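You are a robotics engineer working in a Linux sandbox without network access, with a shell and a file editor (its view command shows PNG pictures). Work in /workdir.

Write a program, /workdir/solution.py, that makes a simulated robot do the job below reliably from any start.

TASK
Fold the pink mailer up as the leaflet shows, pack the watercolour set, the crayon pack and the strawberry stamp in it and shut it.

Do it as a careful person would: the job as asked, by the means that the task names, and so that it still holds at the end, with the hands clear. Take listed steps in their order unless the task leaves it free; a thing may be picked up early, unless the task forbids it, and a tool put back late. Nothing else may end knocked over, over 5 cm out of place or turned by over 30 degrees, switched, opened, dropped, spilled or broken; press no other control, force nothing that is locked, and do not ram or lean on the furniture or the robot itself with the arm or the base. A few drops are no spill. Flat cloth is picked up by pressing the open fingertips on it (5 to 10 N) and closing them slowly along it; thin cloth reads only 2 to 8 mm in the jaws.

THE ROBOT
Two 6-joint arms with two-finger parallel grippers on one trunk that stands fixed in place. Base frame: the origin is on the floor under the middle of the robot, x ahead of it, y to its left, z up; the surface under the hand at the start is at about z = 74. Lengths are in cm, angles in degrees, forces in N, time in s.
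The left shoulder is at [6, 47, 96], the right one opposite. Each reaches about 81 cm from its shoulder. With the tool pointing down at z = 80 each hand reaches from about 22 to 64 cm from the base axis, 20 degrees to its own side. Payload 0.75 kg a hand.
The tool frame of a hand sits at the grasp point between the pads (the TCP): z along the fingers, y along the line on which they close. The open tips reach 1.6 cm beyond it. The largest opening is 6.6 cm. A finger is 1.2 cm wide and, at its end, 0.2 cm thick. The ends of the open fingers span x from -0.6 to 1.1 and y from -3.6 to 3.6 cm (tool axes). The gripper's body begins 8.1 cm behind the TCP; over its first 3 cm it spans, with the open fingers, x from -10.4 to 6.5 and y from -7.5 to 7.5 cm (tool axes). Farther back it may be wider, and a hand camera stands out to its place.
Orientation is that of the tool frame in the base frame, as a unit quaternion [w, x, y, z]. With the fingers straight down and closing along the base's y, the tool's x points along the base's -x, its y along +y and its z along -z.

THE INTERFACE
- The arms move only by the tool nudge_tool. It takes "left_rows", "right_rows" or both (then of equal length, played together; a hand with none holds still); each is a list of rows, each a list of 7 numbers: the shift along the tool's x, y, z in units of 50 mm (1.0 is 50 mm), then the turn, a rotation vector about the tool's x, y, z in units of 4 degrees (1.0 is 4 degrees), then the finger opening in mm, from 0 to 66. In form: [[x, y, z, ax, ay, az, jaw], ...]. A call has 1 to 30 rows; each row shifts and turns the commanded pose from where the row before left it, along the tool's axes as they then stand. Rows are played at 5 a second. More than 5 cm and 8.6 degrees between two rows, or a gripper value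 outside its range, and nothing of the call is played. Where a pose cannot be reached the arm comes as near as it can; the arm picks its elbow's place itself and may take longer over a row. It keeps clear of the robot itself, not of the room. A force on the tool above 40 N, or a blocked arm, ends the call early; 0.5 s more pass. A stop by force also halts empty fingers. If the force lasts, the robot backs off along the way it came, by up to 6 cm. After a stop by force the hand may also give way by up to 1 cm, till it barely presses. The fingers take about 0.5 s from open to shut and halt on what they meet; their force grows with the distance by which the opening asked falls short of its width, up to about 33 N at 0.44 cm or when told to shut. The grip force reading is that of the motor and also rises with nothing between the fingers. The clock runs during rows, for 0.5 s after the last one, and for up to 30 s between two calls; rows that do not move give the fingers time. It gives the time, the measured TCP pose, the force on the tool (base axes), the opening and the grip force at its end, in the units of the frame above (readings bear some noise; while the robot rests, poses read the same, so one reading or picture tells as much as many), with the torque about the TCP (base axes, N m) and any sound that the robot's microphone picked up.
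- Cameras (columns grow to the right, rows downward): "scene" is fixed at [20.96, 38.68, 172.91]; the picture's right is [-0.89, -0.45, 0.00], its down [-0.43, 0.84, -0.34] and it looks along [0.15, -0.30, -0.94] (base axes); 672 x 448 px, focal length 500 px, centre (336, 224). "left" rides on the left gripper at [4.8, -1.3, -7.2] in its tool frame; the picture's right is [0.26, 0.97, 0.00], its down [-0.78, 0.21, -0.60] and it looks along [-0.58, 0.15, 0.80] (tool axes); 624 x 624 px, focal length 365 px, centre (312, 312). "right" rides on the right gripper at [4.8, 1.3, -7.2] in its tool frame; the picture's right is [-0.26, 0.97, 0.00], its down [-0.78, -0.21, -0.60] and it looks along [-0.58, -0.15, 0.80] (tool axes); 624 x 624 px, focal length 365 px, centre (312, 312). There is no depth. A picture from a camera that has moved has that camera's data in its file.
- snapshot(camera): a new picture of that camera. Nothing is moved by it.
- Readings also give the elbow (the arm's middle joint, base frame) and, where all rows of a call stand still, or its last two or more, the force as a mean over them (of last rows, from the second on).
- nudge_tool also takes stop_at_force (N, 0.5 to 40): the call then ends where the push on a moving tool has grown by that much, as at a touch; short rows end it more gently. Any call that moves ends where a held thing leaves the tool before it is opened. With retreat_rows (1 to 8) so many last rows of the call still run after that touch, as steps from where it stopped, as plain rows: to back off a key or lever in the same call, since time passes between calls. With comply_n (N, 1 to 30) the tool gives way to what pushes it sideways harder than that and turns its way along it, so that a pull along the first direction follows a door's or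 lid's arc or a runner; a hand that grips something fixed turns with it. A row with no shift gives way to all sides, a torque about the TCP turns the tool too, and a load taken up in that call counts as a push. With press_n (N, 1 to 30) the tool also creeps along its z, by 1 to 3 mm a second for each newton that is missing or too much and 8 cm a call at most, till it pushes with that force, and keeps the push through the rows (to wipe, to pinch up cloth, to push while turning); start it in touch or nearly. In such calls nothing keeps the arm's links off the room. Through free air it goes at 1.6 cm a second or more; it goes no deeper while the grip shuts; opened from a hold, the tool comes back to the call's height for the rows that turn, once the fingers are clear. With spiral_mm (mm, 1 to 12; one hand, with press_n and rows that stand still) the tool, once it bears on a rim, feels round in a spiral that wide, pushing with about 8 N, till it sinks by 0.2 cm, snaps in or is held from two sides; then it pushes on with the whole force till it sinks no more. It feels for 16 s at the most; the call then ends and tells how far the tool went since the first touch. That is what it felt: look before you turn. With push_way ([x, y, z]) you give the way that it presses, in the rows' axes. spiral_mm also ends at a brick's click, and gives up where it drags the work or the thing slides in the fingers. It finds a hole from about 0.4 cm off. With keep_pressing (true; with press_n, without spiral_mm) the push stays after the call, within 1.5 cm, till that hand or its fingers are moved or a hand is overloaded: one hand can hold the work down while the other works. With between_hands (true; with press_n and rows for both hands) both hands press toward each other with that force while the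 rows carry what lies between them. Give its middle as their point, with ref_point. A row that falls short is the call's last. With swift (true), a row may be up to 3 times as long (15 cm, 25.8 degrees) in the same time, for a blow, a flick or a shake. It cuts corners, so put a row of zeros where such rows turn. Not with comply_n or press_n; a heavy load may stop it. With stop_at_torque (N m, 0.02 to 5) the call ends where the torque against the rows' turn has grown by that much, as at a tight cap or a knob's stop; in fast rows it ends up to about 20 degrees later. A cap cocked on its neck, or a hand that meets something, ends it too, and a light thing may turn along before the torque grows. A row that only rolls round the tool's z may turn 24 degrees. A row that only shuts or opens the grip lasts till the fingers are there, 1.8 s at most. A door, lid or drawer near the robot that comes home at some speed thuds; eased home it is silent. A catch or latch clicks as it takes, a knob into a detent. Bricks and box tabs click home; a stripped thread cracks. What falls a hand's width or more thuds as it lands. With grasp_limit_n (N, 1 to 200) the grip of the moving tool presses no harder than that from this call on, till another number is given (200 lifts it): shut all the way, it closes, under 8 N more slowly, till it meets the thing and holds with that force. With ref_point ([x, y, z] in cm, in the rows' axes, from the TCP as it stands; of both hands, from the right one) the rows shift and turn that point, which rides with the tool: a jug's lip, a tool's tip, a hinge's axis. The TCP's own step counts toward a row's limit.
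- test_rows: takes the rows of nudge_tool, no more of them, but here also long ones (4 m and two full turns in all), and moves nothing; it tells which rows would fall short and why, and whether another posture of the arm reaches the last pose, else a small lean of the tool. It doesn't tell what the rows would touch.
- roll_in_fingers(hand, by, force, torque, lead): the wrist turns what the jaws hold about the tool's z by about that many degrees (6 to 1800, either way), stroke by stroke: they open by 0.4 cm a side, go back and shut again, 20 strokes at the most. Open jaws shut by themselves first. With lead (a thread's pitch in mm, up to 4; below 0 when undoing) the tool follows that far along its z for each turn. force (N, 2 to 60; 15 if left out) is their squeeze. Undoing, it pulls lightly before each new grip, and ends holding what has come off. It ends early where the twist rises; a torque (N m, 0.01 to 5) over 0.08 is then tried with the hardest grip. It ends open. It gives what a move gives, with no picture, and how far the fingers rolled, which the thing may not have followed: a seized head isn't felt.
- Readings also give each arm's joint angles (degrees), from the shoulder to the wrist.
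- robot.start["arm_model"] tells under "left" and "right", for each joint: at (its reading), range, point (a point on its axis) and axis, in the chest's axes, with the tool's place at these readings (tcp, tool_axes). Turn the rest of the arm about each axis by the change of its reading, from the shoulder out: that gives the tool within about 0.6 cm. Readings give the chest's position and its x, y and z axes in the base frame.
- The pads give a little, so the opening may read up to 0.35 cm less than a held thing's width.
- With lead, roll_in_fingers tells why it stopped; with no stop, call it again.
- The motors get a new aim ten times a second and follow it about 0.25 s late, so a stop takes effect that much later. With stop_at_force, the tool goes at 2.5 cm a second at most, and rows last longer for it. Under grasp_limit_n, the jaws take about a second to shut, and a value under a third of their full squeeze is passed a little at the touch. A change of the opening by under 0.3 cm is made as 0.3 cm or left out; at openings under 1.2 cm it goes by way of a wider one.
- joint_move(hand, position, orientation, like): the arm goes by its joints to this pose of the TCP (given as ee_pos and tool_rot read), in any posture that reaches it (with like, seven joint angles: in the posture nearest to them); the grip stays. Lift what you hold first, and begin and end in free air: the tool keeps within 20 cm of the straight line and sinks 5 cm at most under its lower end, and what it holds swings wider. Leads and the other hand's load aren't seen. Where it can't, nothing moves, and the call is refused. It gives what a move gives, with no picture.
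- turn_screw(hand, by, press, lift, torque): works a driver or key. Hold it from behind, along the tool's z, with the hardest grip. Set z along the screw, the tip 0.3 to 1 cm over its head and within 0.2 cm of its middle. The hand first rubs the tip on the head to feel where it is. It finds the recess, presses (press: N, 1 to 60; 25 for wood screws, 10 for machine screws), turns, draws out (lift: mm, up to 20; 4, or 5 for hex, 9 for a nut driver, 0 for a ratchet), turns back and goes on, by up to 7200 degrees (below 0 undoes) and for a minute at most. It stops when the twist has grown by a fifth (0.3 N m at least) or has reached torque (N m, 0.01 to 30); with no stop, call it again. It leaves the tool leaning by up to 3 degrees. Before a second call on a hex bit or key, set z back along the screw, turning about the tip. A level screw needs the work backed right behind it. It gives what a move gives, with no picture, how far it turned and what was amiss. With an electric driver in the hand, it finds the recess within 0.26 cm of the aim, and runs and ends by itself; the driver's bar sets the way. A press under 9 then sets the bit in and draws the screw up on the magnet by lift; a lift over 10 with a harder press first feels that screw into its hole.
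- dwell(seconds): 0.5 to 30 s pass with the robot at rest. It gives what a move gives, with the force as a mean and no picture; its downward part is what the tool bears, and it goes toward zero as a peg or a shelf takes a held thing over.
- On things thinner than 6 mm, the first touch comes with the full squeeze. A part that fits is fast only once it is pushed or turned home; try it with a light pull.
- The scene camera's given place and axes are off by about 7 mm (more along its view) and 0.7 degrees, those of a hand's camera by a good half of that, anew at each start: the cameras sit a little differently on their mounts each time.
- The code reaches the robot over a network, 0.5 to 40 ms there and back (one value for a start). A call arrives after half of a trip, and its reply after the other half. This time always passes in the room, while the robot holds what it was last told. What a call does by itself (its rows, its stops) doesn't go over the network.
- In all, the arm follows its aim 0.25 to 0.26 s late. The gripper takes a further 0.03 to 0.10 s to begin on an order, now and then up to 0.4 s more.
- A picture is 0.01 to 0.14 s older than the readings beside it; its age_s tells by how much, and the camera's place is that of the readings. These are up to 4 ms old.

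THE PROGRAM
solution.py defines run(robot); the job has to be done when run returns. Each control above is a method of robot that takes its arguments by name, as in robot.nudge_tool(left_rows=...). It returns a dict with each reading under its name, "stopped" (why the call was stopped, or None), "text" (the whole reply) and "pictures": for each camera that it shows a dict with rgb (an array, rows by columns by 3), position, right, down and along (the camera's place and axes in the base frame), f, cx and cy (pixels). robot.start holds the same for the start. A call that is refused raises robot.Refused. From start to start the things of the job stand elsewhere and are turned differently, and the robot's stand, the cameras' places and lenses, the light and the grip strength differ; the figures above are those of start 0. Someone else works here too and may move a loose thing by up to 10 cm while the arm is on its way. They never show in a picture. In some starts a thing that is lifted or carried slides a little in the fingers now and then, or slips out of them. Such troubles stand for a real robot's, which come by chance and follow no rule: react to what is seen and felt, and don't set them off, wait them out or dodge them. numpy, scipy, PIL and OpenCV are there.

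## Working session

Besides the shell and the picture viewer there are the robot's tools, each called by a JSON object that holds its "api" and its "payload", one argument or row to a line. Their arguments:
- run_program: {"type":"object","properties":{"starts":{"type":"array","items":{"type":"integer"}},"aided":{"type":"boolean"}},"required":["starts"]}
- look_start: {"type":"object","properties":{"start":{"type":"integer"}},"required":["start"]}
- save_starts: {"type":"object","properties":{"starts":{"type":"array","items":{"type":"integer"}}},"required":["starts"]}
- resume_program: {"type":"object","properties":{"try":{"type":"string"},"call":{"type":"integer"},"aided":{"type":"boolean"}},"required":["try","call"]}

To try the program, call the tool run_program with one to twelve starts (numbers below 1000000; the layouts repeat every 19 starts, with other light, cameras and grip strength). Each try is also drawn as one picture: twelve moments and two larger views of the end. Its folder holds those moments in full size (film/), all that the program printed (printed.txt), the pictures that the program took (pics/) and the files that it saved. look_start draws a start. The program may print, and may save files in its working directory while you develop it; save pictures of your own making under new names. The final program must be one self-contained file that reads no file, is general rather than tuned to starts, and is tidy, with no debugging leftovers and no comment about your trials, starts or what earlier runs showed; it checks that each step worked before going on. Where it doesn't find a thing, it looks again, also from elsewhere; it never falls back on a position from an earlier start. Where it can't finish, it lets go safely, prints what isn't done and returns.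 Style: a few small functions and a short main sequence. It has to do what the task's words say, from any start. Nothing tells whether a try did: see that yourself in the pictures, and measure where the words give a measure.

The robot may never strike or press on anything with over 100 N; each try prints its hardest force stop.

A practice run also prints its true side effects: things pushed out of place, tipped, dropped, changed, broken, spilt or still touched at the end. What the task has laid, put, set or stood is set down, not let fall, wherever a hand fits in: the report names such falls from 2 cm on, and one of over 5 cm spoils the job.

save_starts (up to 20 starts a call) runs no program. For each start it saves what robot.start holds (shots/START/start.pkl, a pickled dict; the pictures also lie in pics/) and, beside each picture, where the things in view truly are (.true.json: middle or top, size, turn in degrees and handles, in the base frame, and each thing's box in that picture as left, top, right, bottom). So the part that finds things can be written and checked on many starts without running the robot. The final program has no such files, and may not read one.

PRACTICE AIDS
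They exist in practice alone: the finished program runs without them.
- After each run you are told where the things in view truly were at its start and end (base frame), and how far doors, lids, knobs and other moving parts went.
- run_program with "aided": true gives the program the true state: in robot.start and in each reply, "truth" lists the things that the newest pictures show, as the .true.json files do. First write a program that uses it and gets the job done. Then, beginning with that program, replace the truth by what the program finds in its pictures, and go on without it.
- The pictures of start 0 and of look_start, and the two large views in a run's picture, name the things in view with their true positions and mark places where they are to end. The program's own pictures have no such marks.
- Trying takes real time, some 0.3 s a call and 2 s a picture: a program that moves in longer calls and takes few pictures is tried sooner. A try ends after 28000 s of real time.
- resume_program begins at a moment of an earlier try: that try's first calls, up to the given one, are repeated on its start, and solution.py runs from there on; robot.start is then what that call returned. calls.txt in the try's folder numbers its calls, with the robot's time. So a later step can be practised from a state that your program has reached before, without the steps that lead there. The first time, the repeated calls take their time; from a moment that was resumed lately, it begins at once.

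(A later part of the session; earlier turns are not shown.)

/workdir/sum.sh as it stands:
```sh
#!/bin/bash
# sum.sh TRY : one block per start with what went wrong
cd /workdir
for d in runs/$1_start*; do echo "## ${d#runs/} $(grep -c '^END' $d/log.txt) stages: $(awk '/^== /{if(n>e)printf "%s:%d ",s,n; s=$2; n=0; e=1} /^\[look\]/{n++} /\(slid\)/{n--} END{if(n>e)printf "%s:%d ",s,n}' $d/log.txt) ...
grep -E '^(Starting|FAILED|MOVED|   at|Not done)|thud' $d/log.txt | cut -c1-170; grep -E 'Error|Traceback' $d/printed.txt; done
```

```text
truly, at the start (base frame, cm): pink mailer middle [28.3, 14.2, 74.1], turned -80.0 degrees; watercolour set middle [45.3, -32.4, 75.7], turned -29.0 degrees; pink mailer inside top [28.7, 14.3, 74.3], turned -80.0 degrees; crayon pack middle [41.4, -40.2, 75.7], turned -24.0 degrees; strawberry stamp middle [49.2, -24.5, 75.8], turned -22.0 degrees; pink mailer right outer wall middle [30.9, 0.2, 74.1], turned to 0.0 degrees (shut 90.0, open 0.0); prize board middle [45.3, -32.4, 74.4], turned -27.0 degrees; pink mailer right wall top middle [31.5, -3.5, 74.1], turned to 0.0 degrees (shut 90.0, open 0.0); pink mailer right front ear middle [21.0, -0.9, 74.1], turned to -0.0 degrees (shut 90.0, open 0.0); pink mailer right inner wall middle [32.2, -7.1, 74.1], turned to 0.0 degrees (shut 90.0, open 0.0); pink mailer right back ear middle [40.5, 2.8, 74.1], turned to 0.0 degrees (shut 90.0, open 0.0); pink mailer front wall middle [18.4, 12.4, 74.1], turned to 0.0 degrees (shut 90.0, open 0.0); pink mailer back wall middle [38.2, 16.0, 74.1], turned to -0.0 degrees (shut 90.0, open 0.0); pink mailer right lid wing middle [50.2, 5.8, 74.1], turned to 0.0 degrees (shut 90.0, open 0.0); pink mailer lid middle [47.9, 17.8, 74.1], turned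 to 0.0 degrees (shut 90.0, open 0.0); pink mailer left outer wall middle [25.7, 28.2, 74.1], turned to 0.0 degrees (shut 90.0, open 0.0)
truly, at the end (base frame, cm): prize board middle [45.3, -32.4, 74.4], turned -27.0 degrees; pink mailer left wall top middle [38.3, 10.4, 80.9], turned to 94.0 degrees (shut 90.0, open 0.0); pink mailer right wall top middle [39.6, -10.6, 80.9], turned to 94.3 degrees (shut 90.0, open 0.0); pink mailer left outer wall middle [38.3, 10.8, 77.6], turned to 89.6 degrees (shut 90.0, open 0.0); pink mailer left inner wall middle [38.3, 10.1, 77.6], turned to 85.4 degrees (shut 90.0, open 0.0); pink mailer left lid wing middle [38.4, 9.3, 78.2], turned to 96.6 degrees (shut 90.0, open 0.0); pink mailer right outer wall middle [39.6, -10.9, 77.6], turned to 89.6 degrees (shut 90.0, open 0.0); pink mailer right inner wall middle [39.6, -10.2, 77.5], turned to 85.1 degrees (shut 90.0, open 0.0); pink mailer right lid wing middle [39.5, -9.5, 78.2], turned to 95.7 degrees (shut 90.0, open 0.0)
truly, parts that move: pink mailer right outer wall turns from 90 (shut) to 0 (open) degrees: 0 at the start, -0.9 to 91.6 on the way, 89.6 at the end; pink mailer right wall top turns from 90 (shut) to 0 (open) degrees: 0 at the start, -0.9 to 98.4 on the way, 94.3 at the end; pink mailer right front ear turns from 90 (shut) to 0 (open) degrees: -0 at the start, -46.8 to 142.5 on the way, 89.6 at the end; pink mailer right inner wall turns from 90 (shut) to 0 (open) degrees: 0 at the start, 0 to 103.1 on the way, 85.1 at the end; pink mailer right back ear turns from 90 (shut) to 0 (open) degrees: 0 at the start, -4.3 to 141.2 on the way, 89.6 at the end; pink mailer front wall turns from 90 (shut) to 0 (open) degrees: 0 at the start, 0 to 151.8 on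 the way, 89.2 at the end; pink mailer back wall turns from 90 (shut) to 0 (open) degrees: -0 at the start, -0 to 91.1 on the way, 91.1 at the end; pink mailer right lid wing turns from 90 (shut) to 0 (open) degrees: 0 at the start, -3.7 to 165.4 on the way, 95.7 at the end

start 67: the program ran to its end; ended at 1042 s after 417 calls; force stops 1, the hardest at 40 N; side effects: none; picture: runs/109_start67/film.png
truly, at the start (base frame, cm): pink mailer middle [26.3, 6.4, 74.1], turned -68.0 degrees; watercolour set middle [44.9, -32.8, 75.7], turned 161.0 degrees; pink mailer inside top [26.7, 6.6, 74.3], turned -68.0 degrees; crayon pack middle [47.4, -24.4, 75.7], turned 166.0 degrees; strawberry stamp middle [42.4, -41.2, 75.8], turned 168.0 degrees; prize board middle [44.9, -32.8, 74.4], turned 163.0 degrees; pink mailer right outer wall middle [31.7, -6.8, 74.1], turned to 0.0 degrees (shut 90.0, open 0.0); pink mailer right wall top middle [33.2, -10.2, 74.1], turned to 0.0 degrees (shut 90.0, open 0.0); pink mailer right front ear middle [22.3, -9.8, 74.1], turned to -0.0 degrees (shut 90.0, open 0.0); pink mailer right back ear middle [40.6, -2.3, 74.1], turned to 0.0 degrees (shut 90.0, open 0.0); pink mailer front wall middle [17.1, 2.6, 74.1], turned to 0.0 degrees (shut 90.0, open 0.0); pink mailer back wall middle [35.7, 10.2, 74.1], turned to -0.0 degrees (shut 90.0, open 0.0); pink mailer right inner wall middle [34.6, -13.6, 74.1], turned to 0.0 degrees (shut 90.0, open 0.0); pink mailer right lid wing middle [49.6, 2.7, 74.1], turned to 0.0 degrees (shut 90.0, open 0.0); pink mailer lid middle [44.8, 14.0, 74.1], turned to 0.0 degrees (shut 90.0, open 0.0); pink mailer left outer wall middle [20.9, 19.6, 74.1], turned to 0.0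 degrees (shut 90.0, open 0.0)
truly, at the end (base frame, cm): pink mailer middle [68.1, 21.1, 74.1], turned 83.0 degrees; watercolour set middle [44.9, -32.8, 75.7], turned 161.0 degrees; crayon pack middle [47.4, -24.4, 75.7], turned 166.0 degrees; strawberry stamp middle [42.4, -41.2, 75.8], turned 168.0 degrees; prize board middle [44.9, -32.8, 74.4], turned 163.0 degrees; pink mailer right lid wing middle [65.3, 33.7, 87.1], turned to 0.5 degrees (shut 90.0, open 0.0); pink mailer tuck flap middle [67.2, 21.2, 95.9], turned to 0.4 degrees (shut 90.0, open 0.0); pink mailer lid middle [63.8, 21.6, 87.0], turned to 20.6 degrees (shut 90.0, open 0.0); pink mailer right back ear middle [65.8, 31.9, 77.4], turned to 89.6 degrees (shut 90.0, open 0.0); pink mailer right wall top middle [69.4, 31.5, 80.9], turned to 90.9 degrees (shut 90.0, open 0.0); pink mailer back wall middle [61.5, 21.9, 77.6], turned to 90.0 degrees (shut 90.0, open 0.0); pink mailer right outer wall middle [69.4, 31.8, 77.6], turned to 89.6 degrees (shut 90.0, open 0.0); pink mailer left lid wing middle [64.1, 9.9, 86.5], turned to 43.0 degrees (shut 90.0, open 0.0)
truly, parts that move: pink mailer right outer wall turns from 90 (shut) to 0 (open) degrees: 0 at the start, -2.6 to 91.9 on the way, 89.6 at the end; pink mailer right wall top turns from 90 (shut) to 0 (open) degrees: 0 at the start, -0.8 to 96.6 on the way, 90.9 at the end; pink mailer right front ear turns from 90 (shut) to 0 (open) degrees: -0 at the start, -36.3 to 141.7 on the way, 90 at the end; pink mailer right back ear turns from 90 (shut) to 0 (open) degrees: 0 at the start, -3.8 to 141.2 on the way, 89.6 at the end; pink mailer front wall turns from 90 (shut) to 0 (open) degrees: 0 at the start, 0 to 149.1 on the way,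 89.6 at the end; pink mailer back wall turns from 90 (shut) to 0 (open) degrees: -0 at the start, -0.1 to 92 on the way, 90 at the end; pink mailer right inner wall turns from 90 (shut) to 0 (open) degrees: 0 at the start, 0 to 108.6 on the way, 88.5 at the end; pink mailer right lid wing turns from 90 (shut) to 0 (open) degrees: 0 at the start, -2.7 to 1.2 on the way, 0.5 at the end

start 70: the program ran to its end; ended at 1257 s after 490 calls; force stops 0; side effects: none; picture: runs/109_start70/film.png
truly, at the start (base frame, cm): pink mailer middle [28.5, 3.6, 74.1], turned -68.0 degrees; watercolour set middle [32.0, -33.8, 75.7], turned -101.0 degrees; pink mailer inside top [28.8, 3.8, 74.3], turned -68.0 degrees; crayon pack middle [23.3, -32.4, 75.7], turned -96.0 degrees; strawberry stamp middle [40.7, -35.2, 75.8], turned -94.0 degrees; pink mailer right outer wall middle [33.9, -9.5, 74.1], turned to 0.0 degrees (shut 90.0, open 0.0); pink mailer front wall middle [19.2, -0.2, 74.1], turned to 0.0 degrees (shut 90.0, open 0.0); pink mailer right front ear middle [24.4, -12.6, 74.1], turned to -0.0 degrees (shut 90.0, open 0.0); pink mailer right wall top middle [35.3, -13.0, 74.1], turned to 0.0 degrees (shut 90.0, open 0.0); pink mailer back wall middle [37.8, 7.5, 74.1], turned to -0.0 degrees (shut 90.0, open 0.0); pink mailer right back ear middle [42.8, -5.1, 74.1], turned to 0.0 degrees (shut 90.0, open 0.0); pink mailer right inner wall middle [36.7, -16.4, 74.1], turned to 0.0 degrees (shut 90.0, open 0.0); prize board middle [32.0, -33.8, 74.4], turned -99.0 degrees; pink mailer left outer wall middle [23.1, 16.8, 74.1], turned to 0.0 degrees (shut 90.0, open 0.0); pink mailer left front ear middle [14.2, 12.4, 74.1], turned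 to -0.0 degrees (shut 90.0, open 0.0); pink mailer left back ear middle [32.5, 19.9, 74.1], turned to 0.0 degrees (shut 90.0, open 0.0)
truly, at the end (base frame, cm): pink mailer middle [38.6, 0.1, 74.1], turned -85.0 degrees; prize board middle [32.0, -33.8, 74.4], turned -99.0 degrees; pink mailer left wall top middle [37.6, 10.6, 80.9], turned to 94.8 degrees (shut 90.0, open 0.0); pink mailer right wall top middle [39.6, -10.4, 80.9], turned to 93.8 degrees (shut 90.0, open 0.0); pink mailer left outer wall middle [37.6, 10.9, 77.6], turned to 89.6 degrees (shut 90.0, open 0.0); pink mailer right outer wall middle [39.6, -10.7, 77.6], turned to 89.6 degrees (shut 90.0, open 0.0); pink mailer left inner wall middle [37.7, 10.2, 77.5], turned to 84.6 degrees (shut 90.0, open 0.0); pink mailer left lid wing middle [37.7, 9.7, 78.2], turned to 92.7 degrees (shut 90.0, open 0.0); pink mailer right inner wall middle [39.5, -10.0, 77.6], turned to 85.6 degrees (shut 90.0, open 0.0); pink mailer right lid wing middle [39.5, -9.3, 78.2], turned to 94.9 degrees (shut 90.0, open 0.0)
truly, parts that move: pink mailer right outer wall turns from 90 (shut) to 0 (open) degrees: 0 at the start, -3.3 to 91.3 on the way, 89.6 at the end; pink mailer front wall turns from 90 (shut) to 0 (open) degrees: 0 at the start, 0 to 152.9 on the way, 89.2 at the end; pink mailer right front ear turns from 90 (shut) to 0 (open) degrees: -0 at the start, -50.8 to 143.4 on the way, 89.6 at the end; pink mailer right wall top turns from 90 (shut) to 0 (open) degrees: 0 at the start, -1 to 98.7 on the way, 93.8 at the end; pink mailer back wall turns from 90 (shut) to 0 (open) degrees: -0 at the start, -0.1 to 91.1 on the way, 91.1 at the end; pink mailer right back ear turns from 90 (shut)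 to 0 (open) degrees: 0 at the start, -6.7 to 143 on the way, 89.6 at the end; pink mailer right inner wall turns from 90 (shut) to 0 (open) degrees: 0 at the start, 0 to 109.8 on the way, 85.6 at the end; pink mailer left outer wall turns from 90 (shut) to 0 (open) degrees: 0 at the start, -0.1 to 90.4 on the way, 89.6 at the end

start 75: the program ran to its end; ended at 1037 s after 405 calls; force stops 4, the hardest at 40 N; side effects: prize left inner is still touched; picture: runs/109_start75/film.png
truly, at the start (base frame, cm): pink mailer middle [37.6, 9.4, 74.1], turned -54.0 degrees; watercolour set middle [42.2, -26.1, 75.7], turned -67.0 degrees; pink mailer inside top [37.9, 9.7, 74.3], turned -54.0 degrees; crayon pack middle [34.2, -29.8, 75.7], turned -62.0 degrees; strawberry stamp middle [50.2, -22.4, 75.8], turned -60.0 degrees; prize board middle [42.2, -26.1, 74.4], turned -65.0 degrees; pink mailer front wall middle [29.6, 3.5, 74.1], turned to 0.0 degrees (shut 90.0, open 0.0); pink mailer right front ear middle [37.7, -7.3, 74.1], turned to -0.0 degrees (shut 90.0, open 0.0); pink mailer left front ear middle [21.6, 14.4, 74.1], turned to -0.0 degrees (shut 90.0, open 0.0); pink mailer right inner wall middle [50.5, -8.0, 74.1], turned to 0.0 degrees (shut 90.0, open 0.0); pink mailer right wall top middle [48.3, -5.0, 74.1], turned to 0.0 degrees (shut 90.0, open 0.0); pink mailer left outer wall middle [29.1, 20.9, 74.1], turned to 0.0 degrees (shut 90.0, open 0.0); pink mailer right outer wall middle [46.1, -2.0, 74.1], turned to 0.0 degrees (shut 90.0, open 0.0); pink mailer back wall middle [45.7, 15.4, 74.1], turned to -0.0 degrees (shut 90.0, open 0.0); pink mailer left wall top middle [26.9, 23.9, 74.1], turned to 0.0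 degrees (shut 90.0, open 0.0); pink mailer left inner wall middle [24.7, 26.9, 74.1], turned to 0.0 degrees (shut 90.0, open 0.0)
truly, at the end (base frame, cm): pink mailer middle [48.7, 34.6, 83.8], turned -24.0 degrees; watercolour set middle [42.2, -26.1, 75.7], turned -67.0 degrees; pink mailer inside top [48.8, 35.0, 83.7], turned -24.0 degrees; crayon pack middle [34.2, -29.8, 75.7], turned -62.0 degrees; strawberry stamp middle [50.2, -22.4, 75.8], turned -60.0 degrees; pink mailer left inner wall middle [44.9, 41.6, 100.4], turned to 6.5 degrees (shut 90.0, open 0.0); pink mailer left wall top middle [43.2, 40.4, 97.4], turned to 6.3 degrees (shut 90.0, open 0.0); pink mailer left outer wall middle [42.2, 39.1, 94.0], turned to 58.5 degrees (shut 90.0, open 0.0); pink mailer left front ear middle [43.7, 35.2, 94.4], turned to 87.2 degrees (shut 90.0, open 0.0); pink mailer left lid wing middle [50.9, 44.5, 98.0], turned to 60.5 degrees (shut 90.0, open 0.0); pink mailer front wall middle [50.8, 29.1, 88.5], turned to 89.1 degrees (shut 90.0, open 0.0); pink mailer back wall middle [51.5, 41.6, 83.4], turned to 88.1 degrees (shut 90.0, open 0.0); pink mailer lid middle [58.6, 43.3, 90.0], turned to 8.5 degrees (shut 90.0, open 0.0); pink mailer tuck flap middle [65.5, 44.4, 96.5], turned to -0.9 degrees (shut 90.0, open 0.0); pink mailer right inner wall middle [58.1, 32.2, 79.3], turned to 88.8 degrees (shut 90.0, open 0.0); pink mailer right wall top middle [60.8, 32.9, 81.2], turned to 90.6 degrees (shut 90.0, open 0.0)
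truly, parts that move: pink mailer front wall turns from 90 (shut) to 0 (open) degrees: 0 at the start, 0 to 150 on the way, 89.1 at the end; pink mailer right front ear turns from 90 (shut) to 0 (open) degrees: -0 at the start, -39.7 to 142.5 on the way, 90 at the end; pink mailer left front ear turns from 90 (shut) to 0 (open) degrees: -0 at the start, -39.7 to 141.4 on the way, 87.2 at the end; pink mailer right inner wall turns from 90 (shut) to 0 (open) degrees: 0 at the start, 0 to 107.5 on the way, 88.8 at the end; pink mailer right wall top turns from 90 (shut) to 0 (open) degrees: 0 at the start, -0.9 to 98.7 on the way, 90.6 at the end; pink mailer left outer wall turns from 90 (shut) to 0 (open) degrees: 0 at the start, -0.5 to 90.4 on the way, 58.5 at the end; pink mailer right outer wall turns from 90 (shut) to 0 (open) degrees: 0 at the start, -1 to 91.9 on the way, 90.3 at the end; pink mailer back wall turns from 90 (shut) to 0 (open) degrees: -0 at the start, -0 to 90.8 on the way, 88.1 at the end
  return _methods._mean(a, axis=axis, dtype=dtype,
  ret = ret.dtype.type(ret / rcount)

start 71: the program ran to its end; ended at 871 s after 324 calls; force stops 1, the hardest at 40 N; side effects: prize left inner is still touched; picture: runs/109_start71/film.png
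truly, at the start (base frame, cm): pink mailer middle [29.1, 3.0, 74.1], turned -109.0 degrees; watercolour set middle [39.3, -29.3, 75.7], turned -90.0 degrees; pink mailer inside top [29.5, 2.9, 74.3], turned -109.0 degrees; crayon pack middle [30.5, -29.6, 75.7], turned -85.0 degrees; strawberry stamp middle [48.1, -29.0, 75.8], turned -83.0 degrees; pink mailer back wall middle [38.6, -0.3, 74.1], turned to -0.0 degrees (shut 90.0, open 0.0); pink mailer lid middle [47.9, -3.6, 74.1], turned to 0.0 degrees (shut 90.0, open 0.0); pink mailer left back ear middle [43.0, 12.5, 74.1], turned to 0.0 degrees (shut 90.0, open 0.0); pink mailer right back ear middle [34.0, -13.0, 74.1], turned to 0.0 degrees (shut 90.0, open 0.0); pink mailer left outer wall middle [33.8, 16.4, 74.1], turned to 0.0 degrees (shut 90.0, open 0.0); pink mailer right outer wall middle [24.4, -10.4, 74.1], turned to 0.0 degrees (shut 90.0, open 0.0); pink mailer front wall middle [19.7, 6.3, 74.1], turned to 0.0 degrees (shut 90.0, open 0.0); pink mailer left lid wing middle [52.1, 7.9, 74.1], turned to 0.0 degrees (shut 90.0, open 0.0); pink mailer right lid wing middle [44.0, -15.2, 74.1], turned to 0.0 degrees (shut 90.0, open 0.0); prize board middle [39.3, -29.3, 74.4], turned -88.0 degrees; pink mailer left wall top middle [35.1, 20.0, 74.1], turned to 0.0 degrees (shut 90.0, open 0.0)
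truly, at the end (base frame, cm): pink mailer middle [48.5, 33.3, 83.8], turned -32.0 degrees; watercolour set middle [39.3, -29.3, 75.7], turned -90.0 degrees; crayon pack middle [30.5, -29.6, 75.7], turned -85.0 degrees; strawberry stamp middle [48.1, -29.0, 75.8], turned -83.0 degrees; pink mailer left inner wall middle [44.8, 41.0, 100.8], turned to 13.4 degrees (shut 90.0, open 0.0); pink mailer left wall top middle [43.2, 40.0, 97.7], turned to 1.8 degrees (shut 90.0, open 0.0); pink mailer left outer wall middle [42.4, 38.7, 94.2], turned to 52.0 degrees (shut 90.0, open 0.0); pink mailer left front ear middle [43.7, 34.5, 94.5], turned to 86.6 degrees (shut 90.0, open 0.0); pink mailer left lid wing middle [51.9, 43.0, 98.3], turned to 49.7 degrees (shut 90.0, open 0.0); pink mailer front wall middle [50.0, 27.6, 88.5], turned to 89.1 degrees (shut 90.0, open 0.0); pink mailer back wall middle [52.2, 39.9, 83.5], turned to 88.1 degrees (shut 90.0, open 0.0); pink mailer lid middle [59.5, 40.3, 90.1], turned to 10.4 degrees (shut 90.0, open 0.0); pink mailer tuck flap middle [66.4, 40.3, 96.6], turned to -1.0 degrees (shut 90.0, open 0.0); prize board middle [39.3, -29.3, 74.4], turned -88.0 degrees; pink mailer right inner wall middle [57.5, 29.8, 79.2], turned to 87.3 degrees (shut 90.0, open 0.0); pink mailer right wall top middle [60.3, 30.1, 81.1], turned to 92.1 degrees (shut 90.0, open 0.0)
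truly, parts that move: pink mailer back wall turns from 90 (shut) to 0 (open) degrees: -0 at the start, -0.1 to 91.1 on the way, 88.1 at the end; pink mailer lid turns from 90 (shut) to 0 (open) degrees: 0 at the start, 0 to 27.1 on the way, 10.4 at the end; pink mailer left back ear turns from 90 (shut) to 0 (open) degrees: 0 at the start, -1.3 to 142.4 on the way, 85.7 at the end; pink mailer right back ear turns from 90 (shut) to 0 (open) degrees: 0 at the start, -1.3 to 139.5 on the way, 89.6 at the end; pink mailer left outer wall turns from 90 (shut) to 0 (open) degrees: 0 at the start, 0 to 90.4 on the way, 52 at the end; pink mailer right outer wall turns from 90 (shut) to 0 (open) degrees: 0 at the start, -1.8 to 91.5 on the way, 89.6 at the end; pink mailer front wall turns from 90 (shut) to 0 (open) degrees: 0 at the start, 0 to 150 on the way, 89.1 at the end; pink mailer left lid wing turns from 90 (shut) to 0 (open) degrees: 0 at the start, -26.4 to 89.8 on the way, 49.7 at the end
  return _methods._mean(a, axis=axis, dtype=dtype,
  ret = ret.dtype.type(ret / rcount)

start 72: the program ran to its end; ended at 973 s after 385 calls; force stops 2, the hardest at 40 N; side effects: none; picture: runs/109_start72/film.png
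truly, at the start (base frame, cm): pink mailer middle [28.7, 10.1, 74.1], turned -115.0 degrees; watercolour set middle [43.6, -28.3, 75.7], turned -104.0 degrees; pink mailer inside top [29.1, 9.9, 74.3], turned -115.0 degrees; crayon pack middle [35.0, -26.5, 75.7], turned -99.0 degrees; strawberry stamp middle [52.2, -30.1, 75.8], turned -97.0 degrees; prize board middle [43.6, -28.3, 74.4], turned -102.0 degrees; pink mailer back wall middle [37.9, 5.9, 74.1], turned to -0.0 degrees (shut 90.0, open 0.0); pink mailer right lid wing middle [41.8, -9.5, 74.1], turned to 0.0 degrees (shut 90.0, open 0.0); pink mailer lid middle [46.8, 1.7, 74.1], turned to 0.0 degrees (shut 90.0, open 0.0); pink mailer left back ear middle [43.4, 18.2, 74.1], turned to 0.0 degrees (shut 90.0, open 0.0); pink mailer right back ear middle [32.1, -6.3, 74.1], turned to 0.0 degrees (shut 90.0, open 0.0); pink mailer left outer wall middle [34.7, 23.0, 74.1], turned to 0.0 degrees (shut 90.0, open 0.0); pink mailer right outer wall middle [22.8, -2.8, 74.1], turned to 0.0 degrees (shut 90.0, open 0.0); pink mailer front wall middle [19.7, 14.3, 74.1], turned to 0.0 degrees (shut 90.0, open 0.0); pink mailer left lid wing middle [52.1, 12.8, 74.1], turned to 0.0 degrees (shut 90.0, open 0.0); pink mailer left wall top middle [36.3, 26.4, 74.1], turned to 0.0 degrees (shut 90.0, open 0.0)
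truly, at the end (base frame, cm): pink mailer middle [31.5, 38.8, 74.1], turned 77.0 degrees; watercolour set middle [43.6, -28.3, 75.7], turned -104.0 degrees; crayon pack middle [35.0, -26.5, 75.7], turned -99.0 degrees; strawberry stamp middle [52.2, -30.1, 75.8], turned -97.0 degrees; pink mailer tuck flap middle [30.2, 39.2, 95.8], turned to 21.9 degrees (shut 90.0, open 0.0); pink mailer lid middle [26.6, 40.0, 87.2], turned to 17.0 degrees (shut 90.0, open 0.0); pink mailer right lid wing middle [29.5, 51.9, 87.3], turned to 1.1 degrees (shut 90.0, open 0.0); pink mailer right wall top middle [33.9, 49.1, 81.0], turned to 89.8 degrees (shut 90.0, open 0.0); pink mailer left lid wing middle [25.8, 28.4, 86.8], turned to 46.3 degrees (shut 90.0, open 0.0); pink mailer front wall middle [38.0, 37.3, 77.5], turned to 89.6 degrees (shut 90.0, open 0.0); pink mailer right inner wall middle [33.8, 48.7, 77.6], turned to 89.6 degrees (shut 90.0, open 0.0); pink mailer back wall middle [25.0, 40.4, 77.6], turned to 88.8 degrees (shut 90.0, open 0.0); pink mailer left front ear middle [32.6, 27.5, 77.4], turned to 84.1 degrees (shut 90.0, open 0.0); prize board middle [43.6, -28.3, 74.4], turned -102.0 degrees; pink mailer left back ear middle [25.4, 29.1, 77.5], turned to 81.7 degrees (shut 90.0, open 0.0); pink mailer left inner wall middle [27.4, 21.4, 81.0], turned to 16.5 degrees (shut 90.0, open 0.0)
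truly, parts that move: pink mailer back wall turns from 90 (shut) to 0 (open) degrees: -0 at the start, -0.1 to 90.8 on the way, 88.8 at the end; pink mailer right lid wing turns from 90 (shut) to 0 (open) degrees: 0 at the start, -1.9 to 1.1 on the way, 1.1 at the end; pink mailer lid turns from 90 (shut) to 0 (open) degrees: 0 at the start, 0 to 22.1 on the way, 17 at the end; pink mailer left back ear turns from 90 (shut) to 0 (open) degrees: 0 at the start, -3.1 to 142.3 on the way, 81.7 at the end; pink mailer right back ear turns from 90 (shut) to 0 (open) degrees: 0 at the start, -3.1 to 139.9 on the way, 89.6 at the end; pink mailer left outer wall turns from 90 (shut) to 0 (open) degrees: 0 at the start, -0.1 to 90.4 on the way, 25.5 at the end; pink mailer right outer wall turns from 90 (shut) to 0 (open) degrees: 0 at the start, -0.9 to 91.9 on the way, 89.6 at the end; pink mailer front wall turns from 90 (shut) to 0 (open) degrees: 0 at the start, 0 to 151.1 on the way, 89.6 at the end

start 73: the program ran to its end; ended at 1225 s after 482 calls; force stops 0; side effects: none; picture: runs/109_start73/film.png
truly, at the start (base frame, cm): pink mailer middle [29.3, 2.2, 74.2], turned -76.0 degrees; watercolour set middle [35.6, -26.6, 75.7], turned -94.0 degrees; pink mailer inside top [29.7, 2.3, 74.3], turned -76.0 degrees; crayon pack middle [26.8, -26.2, 75.8], turned -89.0 degrees; strawberry stamp middle [44.4, -27.0, 75.8], turned -87.0 degrees; prize board middle [35.6, -26.6, 74.5], turned -92.0 degrees; pink mailer back wall middle [39.1, 4.6, 74.2], turned to -0.0 degrees (shut 90.0, open 0.0); pink mailer right inner wall middle [34.5, -18.8, 74.1], turned to -0.0 degrees (shut 90.0, open 0.0); pink mailer left back ear middle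 [35.8, 17.7, 74.2], turned to 0.0 degrees (shut 90.0, open 0.0); pink mailer lid middle [48.7, 7.0, 74.2], turned to 0.0 degrees (shut 90.0, open 0.0); pink mailer right wall top middle [33.6, -15.2, 74.2], turned to -0.0 degrees (shut 90.0, open 0.0); pink mailer right back ear middle [42.2, -8.5, 74.2], turned to -0.0 degrees (shut 90.0, open 0.0); pink mailer left outer wall middle [26.0, 16.1, 74.2], turned to -0.0 degrees (shut 90.0, open 0.0); pink mailer front wall middle [19.6, -0.1, 74.1], turned to 0.0 degrees (shut 90.0, open 0.0); pink mailer right outer wall middle [32.7, -11.6, 74.2], turned to 0.0 degrees (shut 90.0, open 0.0); pink mailer left wall top middle [25.1, 19.7, 74.2], turned to -0.0 degrees (shut 90.0, open 0.0)
truly, at the end (base frame, cm): prize board middle [35.4, -26.4, 74.4], turned -93.0 degrees; pink mailer left wall top middle [37.7, 10.6, 80.9], turned to 94.3 degrees (shut 90.0, open 0.0); pink mailer right wall top middle [39.2, -10.4, 80.9], turned to 93.3 degrees (shut 90.0, open 0.0); pink mailer left outer wall middle [37.7, 10.9, 77.6], turned to 89.6 degrees (shut 90.0, open 0.0); pink mailer left inner wall middle [37.7, 10.2, 77.5], turned to 85.1 degrees (shut 90.0, open 0.0); pink mailer left lid wing middle [37.8, 9.5, 78.2], turned to 94.8 degrees (shut 90.0, open 0.0); pink mailer right outer wall middle [39.2, -10.8, 77.6], turned to 89.6 degrees (shut 90.0, open 0.0); pink mailer right inner wall middle [39.2, -10.0, 77.6], turned to 86.1 degrees (shut 90.0, open 0.0); pink mailer right lid wing middle [39.1, -9.5, 78.2], turned to 92.0 degrees (shut 90.0, open 0.0)
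truly, parts that move: pink mailer back wall turns from 90 (shut) to 0 (open) degrees: -0 at the start, -0 to 91.1 on the way, 91.1 at the end; pink mailer right inner wall turns from 90 (shut) to 0 (open) degrees: -0 at the start, -0.1 to 109.5 on the way, 86.1 at the end; pink mailer left back ear turns from 90 (shut) to 0 (open) degrees: 0 at the start, -3.6 to 139.8 on the way, 89.6 at the end; pink mailer lid turns from 90 (shut) to 0 (open) degrees: 0 at the start, 0 to 90.9 on the way, 90.9 at the end; pink mailer right wall top turns from 90 (shut) to 0 (open) degrees: -0 at the start, -0.9 to 97.9 on the way, 93.3 at the end; pink mailer right back ear turns from 90 (shut) to 0 (open) degrees: -0 at the start, -3.6 to 141.4 on the way, 89.6 at the end; pink mailer left outer wall turns from 90 (shut) to 0 (open) degrees: -0 at the start, -0.5 to 90.4 on the way, 89.6 at the end; pink mailer front wall turns from 90 (shut) to 0 (open) degrees: 0 at the start, 0 to 151.1 on the way, 89.2 at the end

start 63: the program ran to its end; ended at 904 s after 357 calls; force stops 3, the hardest at 40 N; side effects: none; picture: runs/109_start63/film.png
truly, at the start (base frame, cm): pink mailer middle [26.9, 7.5, 74.1], turned -105.0 degrees; watercolour set middle [37.8, -31.4, 75.7], turned -177.0 degrees; pink mailer inside top [27.3, 7.4, 74.3], turned -105.0 degrees; crayon pack middle [37.0, -22.7, 75.7], turned -172.0 degrees; strawberry stamp middle [38.7, -40.2, 75.8], turned -170.0 degrees; prize board middle [37.8, -31.4, 74.4], turned -175.0 degrees; pink mailer back wall middle [36.6, 5.0, 74.1], turned to -0.0 degrees (shut 90.0, open 0.0); pink mailer lid middle [46.2, 2.4, 74.1], turned to 0.0 degrees (shut 90.0, open 0.0); pink mailer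 right back ear middle [33.0, -8.0, 74.1], turned to 0.0 degrees (shut 90.0, open 0.0); pink mailer right lid wing middle [43.1, -9.4, 74.1], turned to 0.0 degrees (shut 90.0, open 0.0); pink mailer right outer wall middle [23.2, -6.2, 74.1], turned to 0.0 degrees (shut 90.0, open 0.0); pink mailer left back ear middle [39.9, 18.0, 74.1], turned to 0.0 degrees (shut 90.0, open 0.0); pink mailer left lid wing middle [49.4, 14.3, 74.1], turned to 0.0 degrees (shut 90.0, open 0.0); pink mailer right wall top middle [22.3, -9.8, 74.1], turned to 0.0 degrees (shut 90.0, open 0.0); pink mailer left outer wall middle [30.5, 21.3, 74.1], turned to 0.0 degrees (shut 90.0, open 0.0); pink mailer front wall middle [17.2, 10.1, 74.1], turned to 0.0 degrees (shut 90.0, open 0.0)
truly, at the end (base frame, cm): pink mailer middle [60.5, 23.2, 74.2], turned 14.0 degrees; watercolour set middle [37.8, -31.4, 75.7], turned -177.0 degrees; crayon pack middle [37.0, -22.7, 75.7], turned -172.0 degrees; strawberry stamp middle [38.7, -40.2, 75.8], turned -170.0 degrees; pink mailer left lid wing middle [48.7, 20.7, 83.8], turned to 22.7 degrees (shut 90.0, open 0.0); prize board middle [37.8, -31.4, 74.4], turned -175.0 degrees; pink mailer left back ear middle [48.5, 24.0, 77.4], turned to 71.1 degrees (shut 90.0, open 0.0); pink mailer lid middle [60.3, 24.2, 84.5], turned to 55.6 degrees (shut 90.0, open 0.0); pink mailer left inner wall middle [41.4, 18.4, 78.0], turned to 4.0 degrees (shut 90.0, open 0.0); pink mailer back wall middle [58.9, 29.6, 77.6], turned to 91.1 degrees (shut 90.0, open 0.0); pink mailer left wall top middle [43.3, 18.8, 74.8], turned to 52.5 degrees (shut 90.0, open 0.0); pink mailer tuck flap middle [62.2, 16.5, 89.8], turned to -0.8 degrees (shut 90.0, open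 0.0); pink mailer left outer wall middle [46.7, 19.7, 74.4], turned to 3.4 degrees (shut 90.0, open 0.0); pink mailer left front ear middle [50.9, 16.9, 77.5], turned to 82.8 degrees (shut 90.0, open 0.0); pink mailer right lid wing middle [72.1, 27.4, 85.0], turned to -11.9 degrees (shut 90.0, open 0.0); pink mailer right wall top middle [70.7, 25.7, 80.9], turned to 94.9 degrees (shut 90.0, open 0.0)
truly, parts that move: pink mailer back wall turns from 90 (shut) to 0 (open) degrees: -0 at the start, -0.1 to 91.1 on the way, 91.1 at the end; pink mailer lid turns from 90 (shut) to 0 (open) degrees: 0 at the start, 0 to 88.3 on the way, 55.6 at the end; pink mailer right back ear turns from 90 (shut) to 0 (open) degrees: 0 at the start, -1.4 to 140.8 on the way, 89.6 at the end; pink mailer right lid wing turns from 90 (shut) to 0 (open) degrees: 0 at the start, -11.9 to 0.3 on the way, -11.9 at the end; pink mailer right outer wall turns from 90 (shut) to 0 (open) degrees: 0 at the start, -2.1 to 91.8 on the way, 90.3 at the end; pink mailer left back ear turns from 90 (shut) to 0 (open) degrees: 0 at the start, -1.6 to 140.2 on the way, 71.1 at the end; pink mailer left lid wing turns from 90 (shut) to 0 (open) degrees: 0 at the start, -27.5 to 97.9 on the way, 22.7 at the end; pink mailer right wall top turns from 90 (shut) to 0 (open) degrees: 0 at the start, -0.9 to 98.1 on the way, 94.9 at the end

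start 65: the program ran to its end; ended at 1257 s after 482 calls; force stops 0; side effects: none; picture: runs/109_start65/film.png
truly, at the start (base frame, cm): pink mailer middle [27.8, 5.0, 74.2], turned -67.0 degrees; watercolour set middle [36.2, -31.0, 75.7], turned 138.0 degrees; pink mailer inside top [28.2, 5.1, 74.3], turned -67.0 degrees; crayon pack middle [41.8, -24.2, 75.8], turned 143.0 degrees; strawberry stamp middle [30.6, -37.8, 75.8], turned 145.0 degrees; pink mailer back wall middle [37.1, 8.9, 74.1], turned to 0.0 degrees (shut 90.0, open 0.0); pink mailer right back ear middle [42.2, -3.6, 74.1], turned to 0.0 degrees (shut 90.0, open 0.0); pink mailer right outer wall middle [33.4, -8.2, 74.2], turned to 0.0 degrees (shut 90.0, open 0.0); pink mailer right wall top middle [34.8, -11.6, 74.2], turned to -0.0 degrees (shut 90.0, open 0.0); pink mailer lid middle [46.2, 12.7, 74.1], turned to -0.0 degrees (shut 90.0, open 0.0); pink mailer right lid wing middle [51.1, 1.4, 74.1], turned to 0.0 degrees (shut 90.0, open 0.0); pink mailer front wall middle [18.6, 1.1, 74.2], turned to -0.0 degrees (shut 90.0, open 0.0); pink mailer right inner wall middle [36.2, -15.0, 74.1], turned to -0.0 degrees (shut 90.0, open 0.0); pink mailer right front ear middle [23.9, -11.3, 74.2], turned to -0.0 degrees (shut 90.0, open 0.0); pink mailer left back ear middle [31.8, 21.3, 74.1], turned to 0.0 degrees (shut 90.0, open 0.0); prize board middle [36.2, -31.0, 74.5], turned 140.0 degrees
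truly, at the end (base frame, cm): pink mailer middle [39.3, -0.8, 74.1], turned -88.0 degrees; prize board middle [33.6, -30.9, 74.4], turned 151.0 degrees; pink mailer right wall top middle [39.6, -11.4, 80.9], turned to 93.4 degrees (shut 90.0, open 0.0); pink mailer left wall top middle [39.0, 9.7, 80.9], turned to 94.7 degrees (shut 90.0, open 0.0); pink mailer right outer wall middle [39.6, -11.7, 77.6], turned to 89.6 degrees (shut 90.0, open 0.0); pink mailer right inner wall middle [39.6, -11.0, 77.6], turned to 86.0 degrees (shut 90.0, open 0.0); pink mailer right lid wing middle [39.6, -10.3, 78.2], turned to 94.5 degrees (shut 90.0, open 0.0); pink mailer left outer wall middle [39.0, 10.0, 77.6], turned to 89.6 degrees (shut 90.0, open 0.0); pink mailer left inner wall middle [39.0, 9.3, 77.5], turned to 84.7 degrees (shut 90.0, open 0.0); pink mailer left lid wing middle [39.0, 8.7, 78.2], turned to 94.1 degrees (shut 90.0, open 0.0)
truly, parts that move: pink mailer back wall turns from 90 (shut) to 0 (open) degrees: 0 at the start, 0 to 91.1 on the way, 91.1 at the end; pink mailer right back ear turns from 90 (shut) to 0 (open) degrees: 0 at the start, -4.9 to 142.4 on the way, 89.6 at the end; pink mailer right outer wall turns from 90 (shut) to 0 (open) degrees: 0 at the start, -0.5 to 91.5 on the way, 89.6 at the end; pink mailer right wall top turns from 90 (shut) to 0 (open) degrees: -0 at the start, -1 to 99.5 on the way, 93.4 at the end; pink mailer lid turns from 90 (shut) to 0 (open) degrees: -0 at the start, -0 to 90.9 on the way, 90.9 at the end; pink mailer right lid wing turns from 90 (shut) to 0 (open) degrees: 0 at the start, 0 to 165.6 on the way, 94.5 at the end; pink mailer front wall turns from 90 (shut) to 0 (open) degrees: -0 at the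 start, -0 to 150.2 on the way, 89.2 at the end; pink mailer right inner wall turns from 90 (shut) to 0 (open) degrees: -0 at the start, -0 to 110 on the way, 86 at the end
```

```bash
cd /workdir; ./sum.sh 109 | cut -c1-190 | awk '/^##/{n=0} n++<7'
```

```text
## 109_start59 1 stages: 0:2 10:2 13:2 15:3 16:2  #516 t=1306 x=38.9 y=-0.1 yaw=4 lid=89 tuck=90 Lw=95 Rw=97 e=0.95
Starting over: the strawberry stamp has slipped out
   at ['pack:1322'] 404
## 109_start60 0 stages: 0:2 9:3 10:2 11:4 12:4  #461 t=1130 x=41.4 y=0.2(!0.7) yaw=16 Lfe=93 Lbe=90 Lw=87 Lo=62 Lt=44 Li=65(!76) e=0.93
Starting over: the left hand can't reach [36.3 21.4 80.7]
   at ['fold:1445', 'roll_side:1110', 'roll_over:1087', 'set_walls:809', 'move:278'] 227
MOVED [43.5  1.   9.2] [41.7  0.4 15.2]
FAILED Trouble("roll side with the left hand doesn't work") ['steps:1607', 'fold:1441'] 461
## 109_start63 0 stages: 0:2 9:3 10:2 12:5  #356 t=900 x=60.7 y=23.0 yaw=104 lid=60 Lfe=89(!83) Lbe=71 Lw=18 Lo=6 Lt=0(!52) Li=57(!4) Rw=0(!-12) e=0.85
Starting over: stopped in row 3 (left hand): the force on the tool passed its limit at 40 N (the readings are from after the stop); the commanded pose is now the measured
   at ['fold:1445', 'roll_side:1110', 'roll_over:1087', 'set_walls:809', 'move:283', '_play2:1561'] 234
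Starting over: stopped in row 21 (left hand): the force on the tool passed its limit at 40 N (the readings are from after the stop); the commanded pose is now the measure
   at ['fold:1445', 'roll_side:1110', 'roll_over:1084', 'move:283', '_play2:1561'] 321
MOVED [57.8 18.   0.1] [42.8  0.2 12.1]
MOVED [63.6 17.8 33. ] [42.   0.5 15. ]
## 109_start64 1 stages: 0:2 10:2 13:2 16:2  #474 t=1226 x=38.4 y=-0.6 yaw=2 lid=89 tuck=90 Lw=91 Rw=90 e=0.86
## 109_start65 1 stages: 0:2 2:2 10:2 13:2 16:2  #482 t=1257 x=38.9 y=-0.7 yaw=2 lid=89 tuck=90 Lw=92 Rw=90 e=0.92
## 109_start66 1 stages: 0:2 10:2 13:2 16:2  #466 t=1199 x=39.3 y=0.2 yaw=4 lid=90 tuck=90 Lw=94 Rw=89(!96) e=0.91
## 109_start67 0 stages: 0:2 9:3 10:2 12:12  #416 t=1041 x=67.9 y=17.6(!21.1) yaw=-6(!173) lid=23 Lfe=90 Lbe=19 Lw=43 Lo=44 Li=39 e=0.88
Starting over: the left hand can't reach [36.6 21.4 80.4]
   at ['fold:1445', 'roll_side:1110', 'roll_over:1087', 'set_walls:809', 'move:278'] 229
MOVED [44.9  0.6 15.5] [41.8  0.7 15.5]
Starting over: stopped in row 22 (left hand): the force on the tool passed its limit at 40 N (the readings are from after the stop); the commanded pose is now the measure
   at ['fold:1445', 'roll_side:1110', 'roll_over:1084', 'move:283', '_play2:1561'] 322
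MOVED [54.6 19.2  2.1] [42.5  0.4 14.1]
## 109_start70 1 stages: 0:2 10:2 13:2 14:2 16:2  #490 t=1257 x=38.4 y=-0.4(!0.1) yaw=5 lid=88 tuck=90 Lw=96 Rw=95 e=0.90
## 109_start71 0 stages: 0:2 10:2 12:4  #323 t=870 x=15.0(!48.5) y=-7.1(!33.3) yaw=6(!58) lid=55(!10) Lfe=92(!87) Lbe=89 Lw=33(!50) Lo=36(!52) Li=24(!13)
MOVED [44.4  0.4 15.6] [42.   0.7 15.6]
Starting over: stopped in row 22 (left hand): the force on the tool passed its limit at 40 N (the readings are from after the stop); the commanded pose is now the measure
   at ['fold:1445', 'roll_side:1110', 'roll_over:1084', 'move:283', '_play2:1561'] 283
MOVED [ 20.5 -10.3  72. ] [43.1  0.5 12. ]
Starting over: the right hand can't reach [ 30.7 -11.5  80.1]
   at ['fold:1443', 'bring:876', 'carry:842', 'move:278'] 294
## 109_start72 0 stages: 0:2 9:3 10:2 12:6  #384 t=972 x=15.3(!31.5) y=23.9(!38.8) yaw=42(!167) lid=-82(!17) tuck=0(!22) Lfe=73(!84) Lbe=37(!82) Lw=1(!46) Lo
Starting over: stopped in row 3 (left hand): the force on the tool passed its limit at 40 N (the readings are from after the stop); the commanded pose is now the measured
   at ['fold:1445', 'roll_side:1110', 'roll_over:1087', 'set_walls:809', 'move:283', '_play2:1561'] 234
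MOVED [ 36.5  17.3 -11.2] [35.4 11.8 -5.2]
Starting over: stopped in row 21 (left hand): the force on the tool passed its limit at 40 N (the readings are from after the stop); the commanded pose is now the measure
   at ['fold:1445', 'roll_side:1110', 'roll_over:1084', 'move:283', '_play2:1561'] 323
MOVED [ 49.1  22.7 -48.2] [42.9  0.2 11.8]
## 109_start73 1 stages: 0:2 10:2 13:2 16:2  #482 t=1225 x=39.0(!38.4) y=-0.4(!0.1) yaw=4 lid=89 tuck=90 Lw=95 Rw=95 e=0.91
## 109_start75 0 stages: 0:2 10:2 11:5 12:9  #404 t=1035 x=-1.2(!48.7) y=-8.1(!34.6) yaw=-23(!66) lid=64(!8) Lfe=91 Lbe=89 Lw=91(!60) Lo=108(!58) Lt=0(!6) Li=
MOVED [30.2  9.3 12. ] [28.5 12.5 -6. ]
Starting over: stopped in row 5 (left hand): the force on the tool passed its limit at 40 N (the readings are from after the stop); the commanded pose is now the measured
   at ['fold:1445', 'lift_flap:1037', 'push_ears:1010', 'move:283', '_play2:1561'] 288
MOVED [45.4 -0.4  9.4] [41.5  0.6 15.4]
Starting over: stopped in row 10 (left hand): the force on the tool passed its limit at 40 N (the readings are from after the stop); the commanded pose is now the measure
   at ['fold:1445', 'lift_flap:1037', 'push_ears:1010', 'move:283', '_play2:1561'] 306
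```

```bash
cd /workdir; for s in 60 63 67 72; do echo "## $s"; sed -n '/== 9/,/== 10/p' runs/109_start$s/log.txt | grep -E 'walls|^\[|Start' | sed -E 's/ +edge [0-9]+//g' | cut -c1-150 | head -17; done
```

```text
## 60
 0.63 0.52   third 0.15  walls 78.0/84.2 true 78.1/84.1 jaw 34 w 3.29 roll -1 dz 0.4
 0.65 0.55   third 0.18  walls 82.0/84.5 true 82.2/84.3 jaw 31 w 2.83 roll 3 dz 0.4
 0.54 0.5   third 0.38  walls 82.5/83.5 true 82.5/83.6 jaw 31 w 2.97 roll 3 dz 0.4
 0.54 0.41   third 0.26  walls 84.8/94.2 true 84.8/85.4 jaw 21 w 1.98 roll 4 dz 0.5
Starting over: the left hand can't reach [36.3 21.4 80.7]
   at ['fold:1445', 'roll_side:1110', 'roll_over:1087', 'set_walls:809', 'move:278'] 227
[trouble] #228 x=35.3 y=12.2 yaw=-6 front=85 back=85 lid=6 Lfe=84 Lbe=82 Rfe=99 Rbe=101 Ro=91 Rt=26 Ri=45
[look] #233 t=655 x=35.1 y=15.0 yaw=-8 front=88 back=78 lid=8 Lfe=86 Lbe=76(!82) Rfe=85 Rbe=63 Ro=71 Ri=22 e=0.96
[look] #243 t=672 x=34.7 y=11.7 yaw=-6 front=91 back=77 lid=8 Lfe=93(!84) Lbe=94(!82) Rfe=85 Rbe=57 Ro=48 Ri=31 e=0.95
 0.59 0.4   third 0.08  walls 89.2/92.0 true 89.2/92.0 jaw 34 w 3.33 roll -1 dz 0.2
 0.63 0.52   third 0.07  walls 84.8/86.5 true 84.7/86.9 jaw 46 w 4.6 roll 1 dz -0.0
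 0.6 0.56   third 0.08  walls 84.8/84.8 true 84.9/84.8 jaw 52 w 5.13 roll 2 dz -0.2
 0.56 0.55   third 0.08  walls 86.2/85.8 true 86.5/84.3 jaw 52 w 5.17 roll 2 dz -0.3
 0.56 0.54   third 0.08  walls 86.0/85.8 true 86.5/84.8 jaw 49 w 4.85 roll 2 dz -0.2
 0.57 0.47   third 0.08  walls 86.2/86.8 true 86.5/86.6 jaw 45 w 4.37 roll 1 dz -0.2
[low] #262 x=34.1 y=12.6 yaw=-5 front=86 back=87 lid=7 Lfe=85 Lbe=83 Rfe=90 Rbe=90 Ro=89 Rt=98 Ri=58
 0.59 0.5   third 0.08  walls 86.5/85.2 true 86.4/86.6 jaw 45 w 4.37 roll 1 dz -0.1
## 63
 0.57 0.48   third 0.11  walls 79.2/77.5 true 78.9/78.9 jaw 34 w 3.28 roll -1 dz 0.2
 0.61 0.53   third 0.1  walls 81.5/81.8 true 80.7/82.7 jaw 26 w 2.39 roll -2 dz 0.3
 0.59 0.46   third 0.18  walls 80.0/81.5 true 80.8/82.5 jaw 26 w 2.39 roll -2 dz 0.3
 0.51 0.47   third 0.07  walls 84.2/84.5 true 84.8/85.4 jaw 14 w 1.17 roll -1 dz 0.4
 0.49 0.45   third 0.06  walls 84.8/84.8 true 85.4/85.4 jaw 13 w 1.14 roll -0 dz 0.7
 0.49 0.46   third 0.07  walls 85.2/84.8 true 85.4/85.4 jaw 13 w 1.1 roll -0 dz 0.9
Starting over: stopped in row 3 (left hand): the force on the tool passed its limit at 40 N (the readings are from after the stop); the commanded pose
   at ['fold:1445', 'roll_side:1110', 'roll_over:1087', 'set_walls:809', 'move:283', '_play2:1561'] 234
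[trouble] #235 x=35.4 y=12.0 yaw=-5 front=84 back=84 lid=12 Lfe=83 Lbe=81 Rfe=92 Rbe=91 Ro=90 Rt=43 Ri=34
[look] #240 t=659 x=35.8 y=14.4 yaw=-7 front=85 back=80 lid=9 Lfe=89(!83) Lbe=74(!80) Rfe=87 Rbe=72 Ro=55 Ri=32 e=0.95
[look] #250 t=676 x=34.7 y=11.5 yaw=-6 front=91 back=76 lid=12 Lfe=90(!83) Lbe=85 Rfe=87 Rbe=74 Ro=51 Ri=38 e=0.97
 0.68 0.51   third 0.08  walls 90.0/89.2 true 89.1/89.9 jaw 34 w 3.25 roll -1 dz 0.0
 0.56 0.45   third 0.09  walls 82.8/83.5 true 82.2/84.8 jaw 46 w 4.59 roll -1 dz -0.1
 0.59 0.45   third 0.1  walls 83.5/85.8 true 81.9/84.8 jaw 46 w 4.6 roll -1 dz -0.1
 0.61 0.47   third 0.07  walls 85.8/85.5 true 85.4/84.8 jaw 40 w 3.89 roll -0 dz -0.0
 0.59 0.49   third 0.07  walls 86.5/87.8 true 87.1/87.2 jaw 35 w 3.38 roll -0 dz 0.0
[low] #267 x=35.0 y=11.6 yaw=-6 front=87 back=87 lid=12 Lfe=84 Lbe=82 Rfe=90 Rbe=90 Ro=89 Rt=98 Ri=54
## 67
 0.6 0.55   third 0.11  walls 77.2/84.0 true 77.4/84.0 jaw 34 w 3.19 roll -1 dz 0.3
 0.63 0.54   third 0.12  walls 80.8/83.8 true 81.0/83.5 jaw 30 w 2.89 roll 4 dz 0.4
 0.49 0.49   third 0.28  walls 81.2/83.2 true 81.4/83.4 jaw 30 w 2.89 roll 4 dz 0.3
 0.51 0.42   third 0.08  walls 84.5/85.2 true 84.8/86.4 jaw 19 w 1.69 roll 5 dz 0.5
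 0.49 0.39   third 0.07  walls 85.2/88.2 true 86.5/89.3 jaw 13 w 1.1 roll 6 dz 0.5
Starting over: the left hand can't reach [36.6 21.4 80.4]
   at ['fold:1445', 'roll_side:1110', 'roll_over:1087', 'set_walls:809', 'move:278'] 229
[trouble] #230 x=35.6 y=11.5 yaw=-5 front=87 back=89 lid=9 Lfe=84 Lbe=84 Rfe=90 Rbe=90 Ro=90 Rt=41 Ri=31
[look] #235 t=660 x=35.8 y=14.8 yaw=-6 front=86 back=80 lid=10 Lfe=83 Lbe=71(!82) Rfe=90 Rbe=86 Ro=69 Ri=24 e=0.92
[look] #245 t=678 x=34.7 y=11.7 yaw=-5 front=89 back=75 lid=13 Lfe=88(!83) Lbe=83 Rfe=90 Rbe=86 Ro=49 Ri=38 e=0.86
 0.58 0.36   third 0.07  walls 89.2/92.0 true 89.3/92.0 jaw 34 w 3.31 roll -1 dz 0.1
 0.59 0.47   third 0.08  walls 84.5/85.8 true 84.6/86.1 jaw 46 w 4.54 roll 1 dz -0.1
 0.57 0.48   third 0.09  walls 83.5/84.2 true 83.6/84.6 jaw 51 w 5.07 roll 2 dz -0.2
 0.6 0.46   third 0.07  walls 82.5/86.2 true 83.6/84.3 jaw 51 w 5.09 roll 2 dz -0.2
 0.57 0.49   third 0.08  walls 85.8/86.8 true 87.1/85.4 jaw 44 w 4.28 roll 3 dz -0.1
 0.57 0.49   third 0.08  walls 86.2/86.5 true 87.7/84.8 jaw 41 w 4.28 roll 4 dz 0.0
[low] #264 x=34.1 y=11.7 yaw=-5 front=88 back=85 lid=10 Lfe=85 Lbe=83 Rfe=90 Rbe=90 Ro=90 Rt=95 Ri=58
## 72
 0.58 0.47   third 0.11  walls 79.5/77.8 true 79.3/78.6 jaw 34 w 3.23 roll -1 dz 0.3
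 0.61 0.46   third 0.11  walls 81.8/81.2 true 81.1/81.9 jaw 26 w 2.46 roll -2 dz 0.3
 0.59 0.55   third 0.12  walls 82.0/81.0 true 81.3/81.9 jaw 26 w 2.46 roll -2 dz 0.4
 0.55 0.5   third 0.08  walls 85.2/83.8 true 84.2/84.3 jaw 14 w 1.25 roll -3 dz 0.5
 0.49 0.47   third 0.08  walls 84.8/84.5 true 84.2/85.4 jaw 13 w 1.22 roll -5 dz 0.7
 0.49 0.49   third 0.09  walls 84.5/85.2 true 83.6/86.0 jaw 13 w 1.15 roll -6 dz 1.0
Starting over: stopped in row 3 (left hand): the force on the tool passed its limit at 40 N (the readings are from after the stop); the commanded pose
   at ['fold:1445', 'roll_side:1110', 'roll_over:1087', 'set_walls:809', 'move:283', '_play2:1561'] 234
[trouble] #235 x=35.2 y=11.5 yaw=-6 front=83 back=84 lid=8 Lfe=85 Lbe=82 Rfe=90 Rbe=90 Ro=90 Rt=42 Ri=34
[look] #240 t=655 x=37.0 y=18.3 yaw=-10 front=85 back=78 lid=8 Lfe=91(!84) Lbe=89(!82) Rfe=85 Rbe=82 Ro=51 Ri=37 e=0.98
[look] #250 t=673 x=34.5 y=11.6 yaw=-6 front=91 back=76 lid=8 Lfe=97(!84) Lbe=90(!82) Rfe=85 Rbe=82 Ro=50 Ri=38 e=0.98
 0.58 0.38   third 0.08  walls 90.5/85.2 true 89.9/86.3 jaw 34 w 3.3 roll -1 dz 0.1
 0.56 0.43   third 0.14  walls 81.2/84.2 true 80.9/85.2 jaw 45 w 4.42 roll -4 dz -0.1
 0.56 0.51   third 0.15  walls 81.2/86.0 true 80.8/85.4 jaw 45 w 4.45 roll -4 dz -0.1
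 0.57 0.47   third 0.08  walls 85.8/86.5 true 84.8/85.4 jaw 36 w 3.52 roll -2 dz 0.1
 0.55 0.51   third 0.08  walls 87.8/87.5 true 87.1/86.5 jaw 33 w 3.1 roll -2 dz 0.1
[low] #267 x=34.2 y=11.5 yaw=-6 front=87 back=87 lid=8 Lfe=87 Lbe=83 Rfe=90 Rbe=90 Ro=90 Rt=99 Ri=52
```

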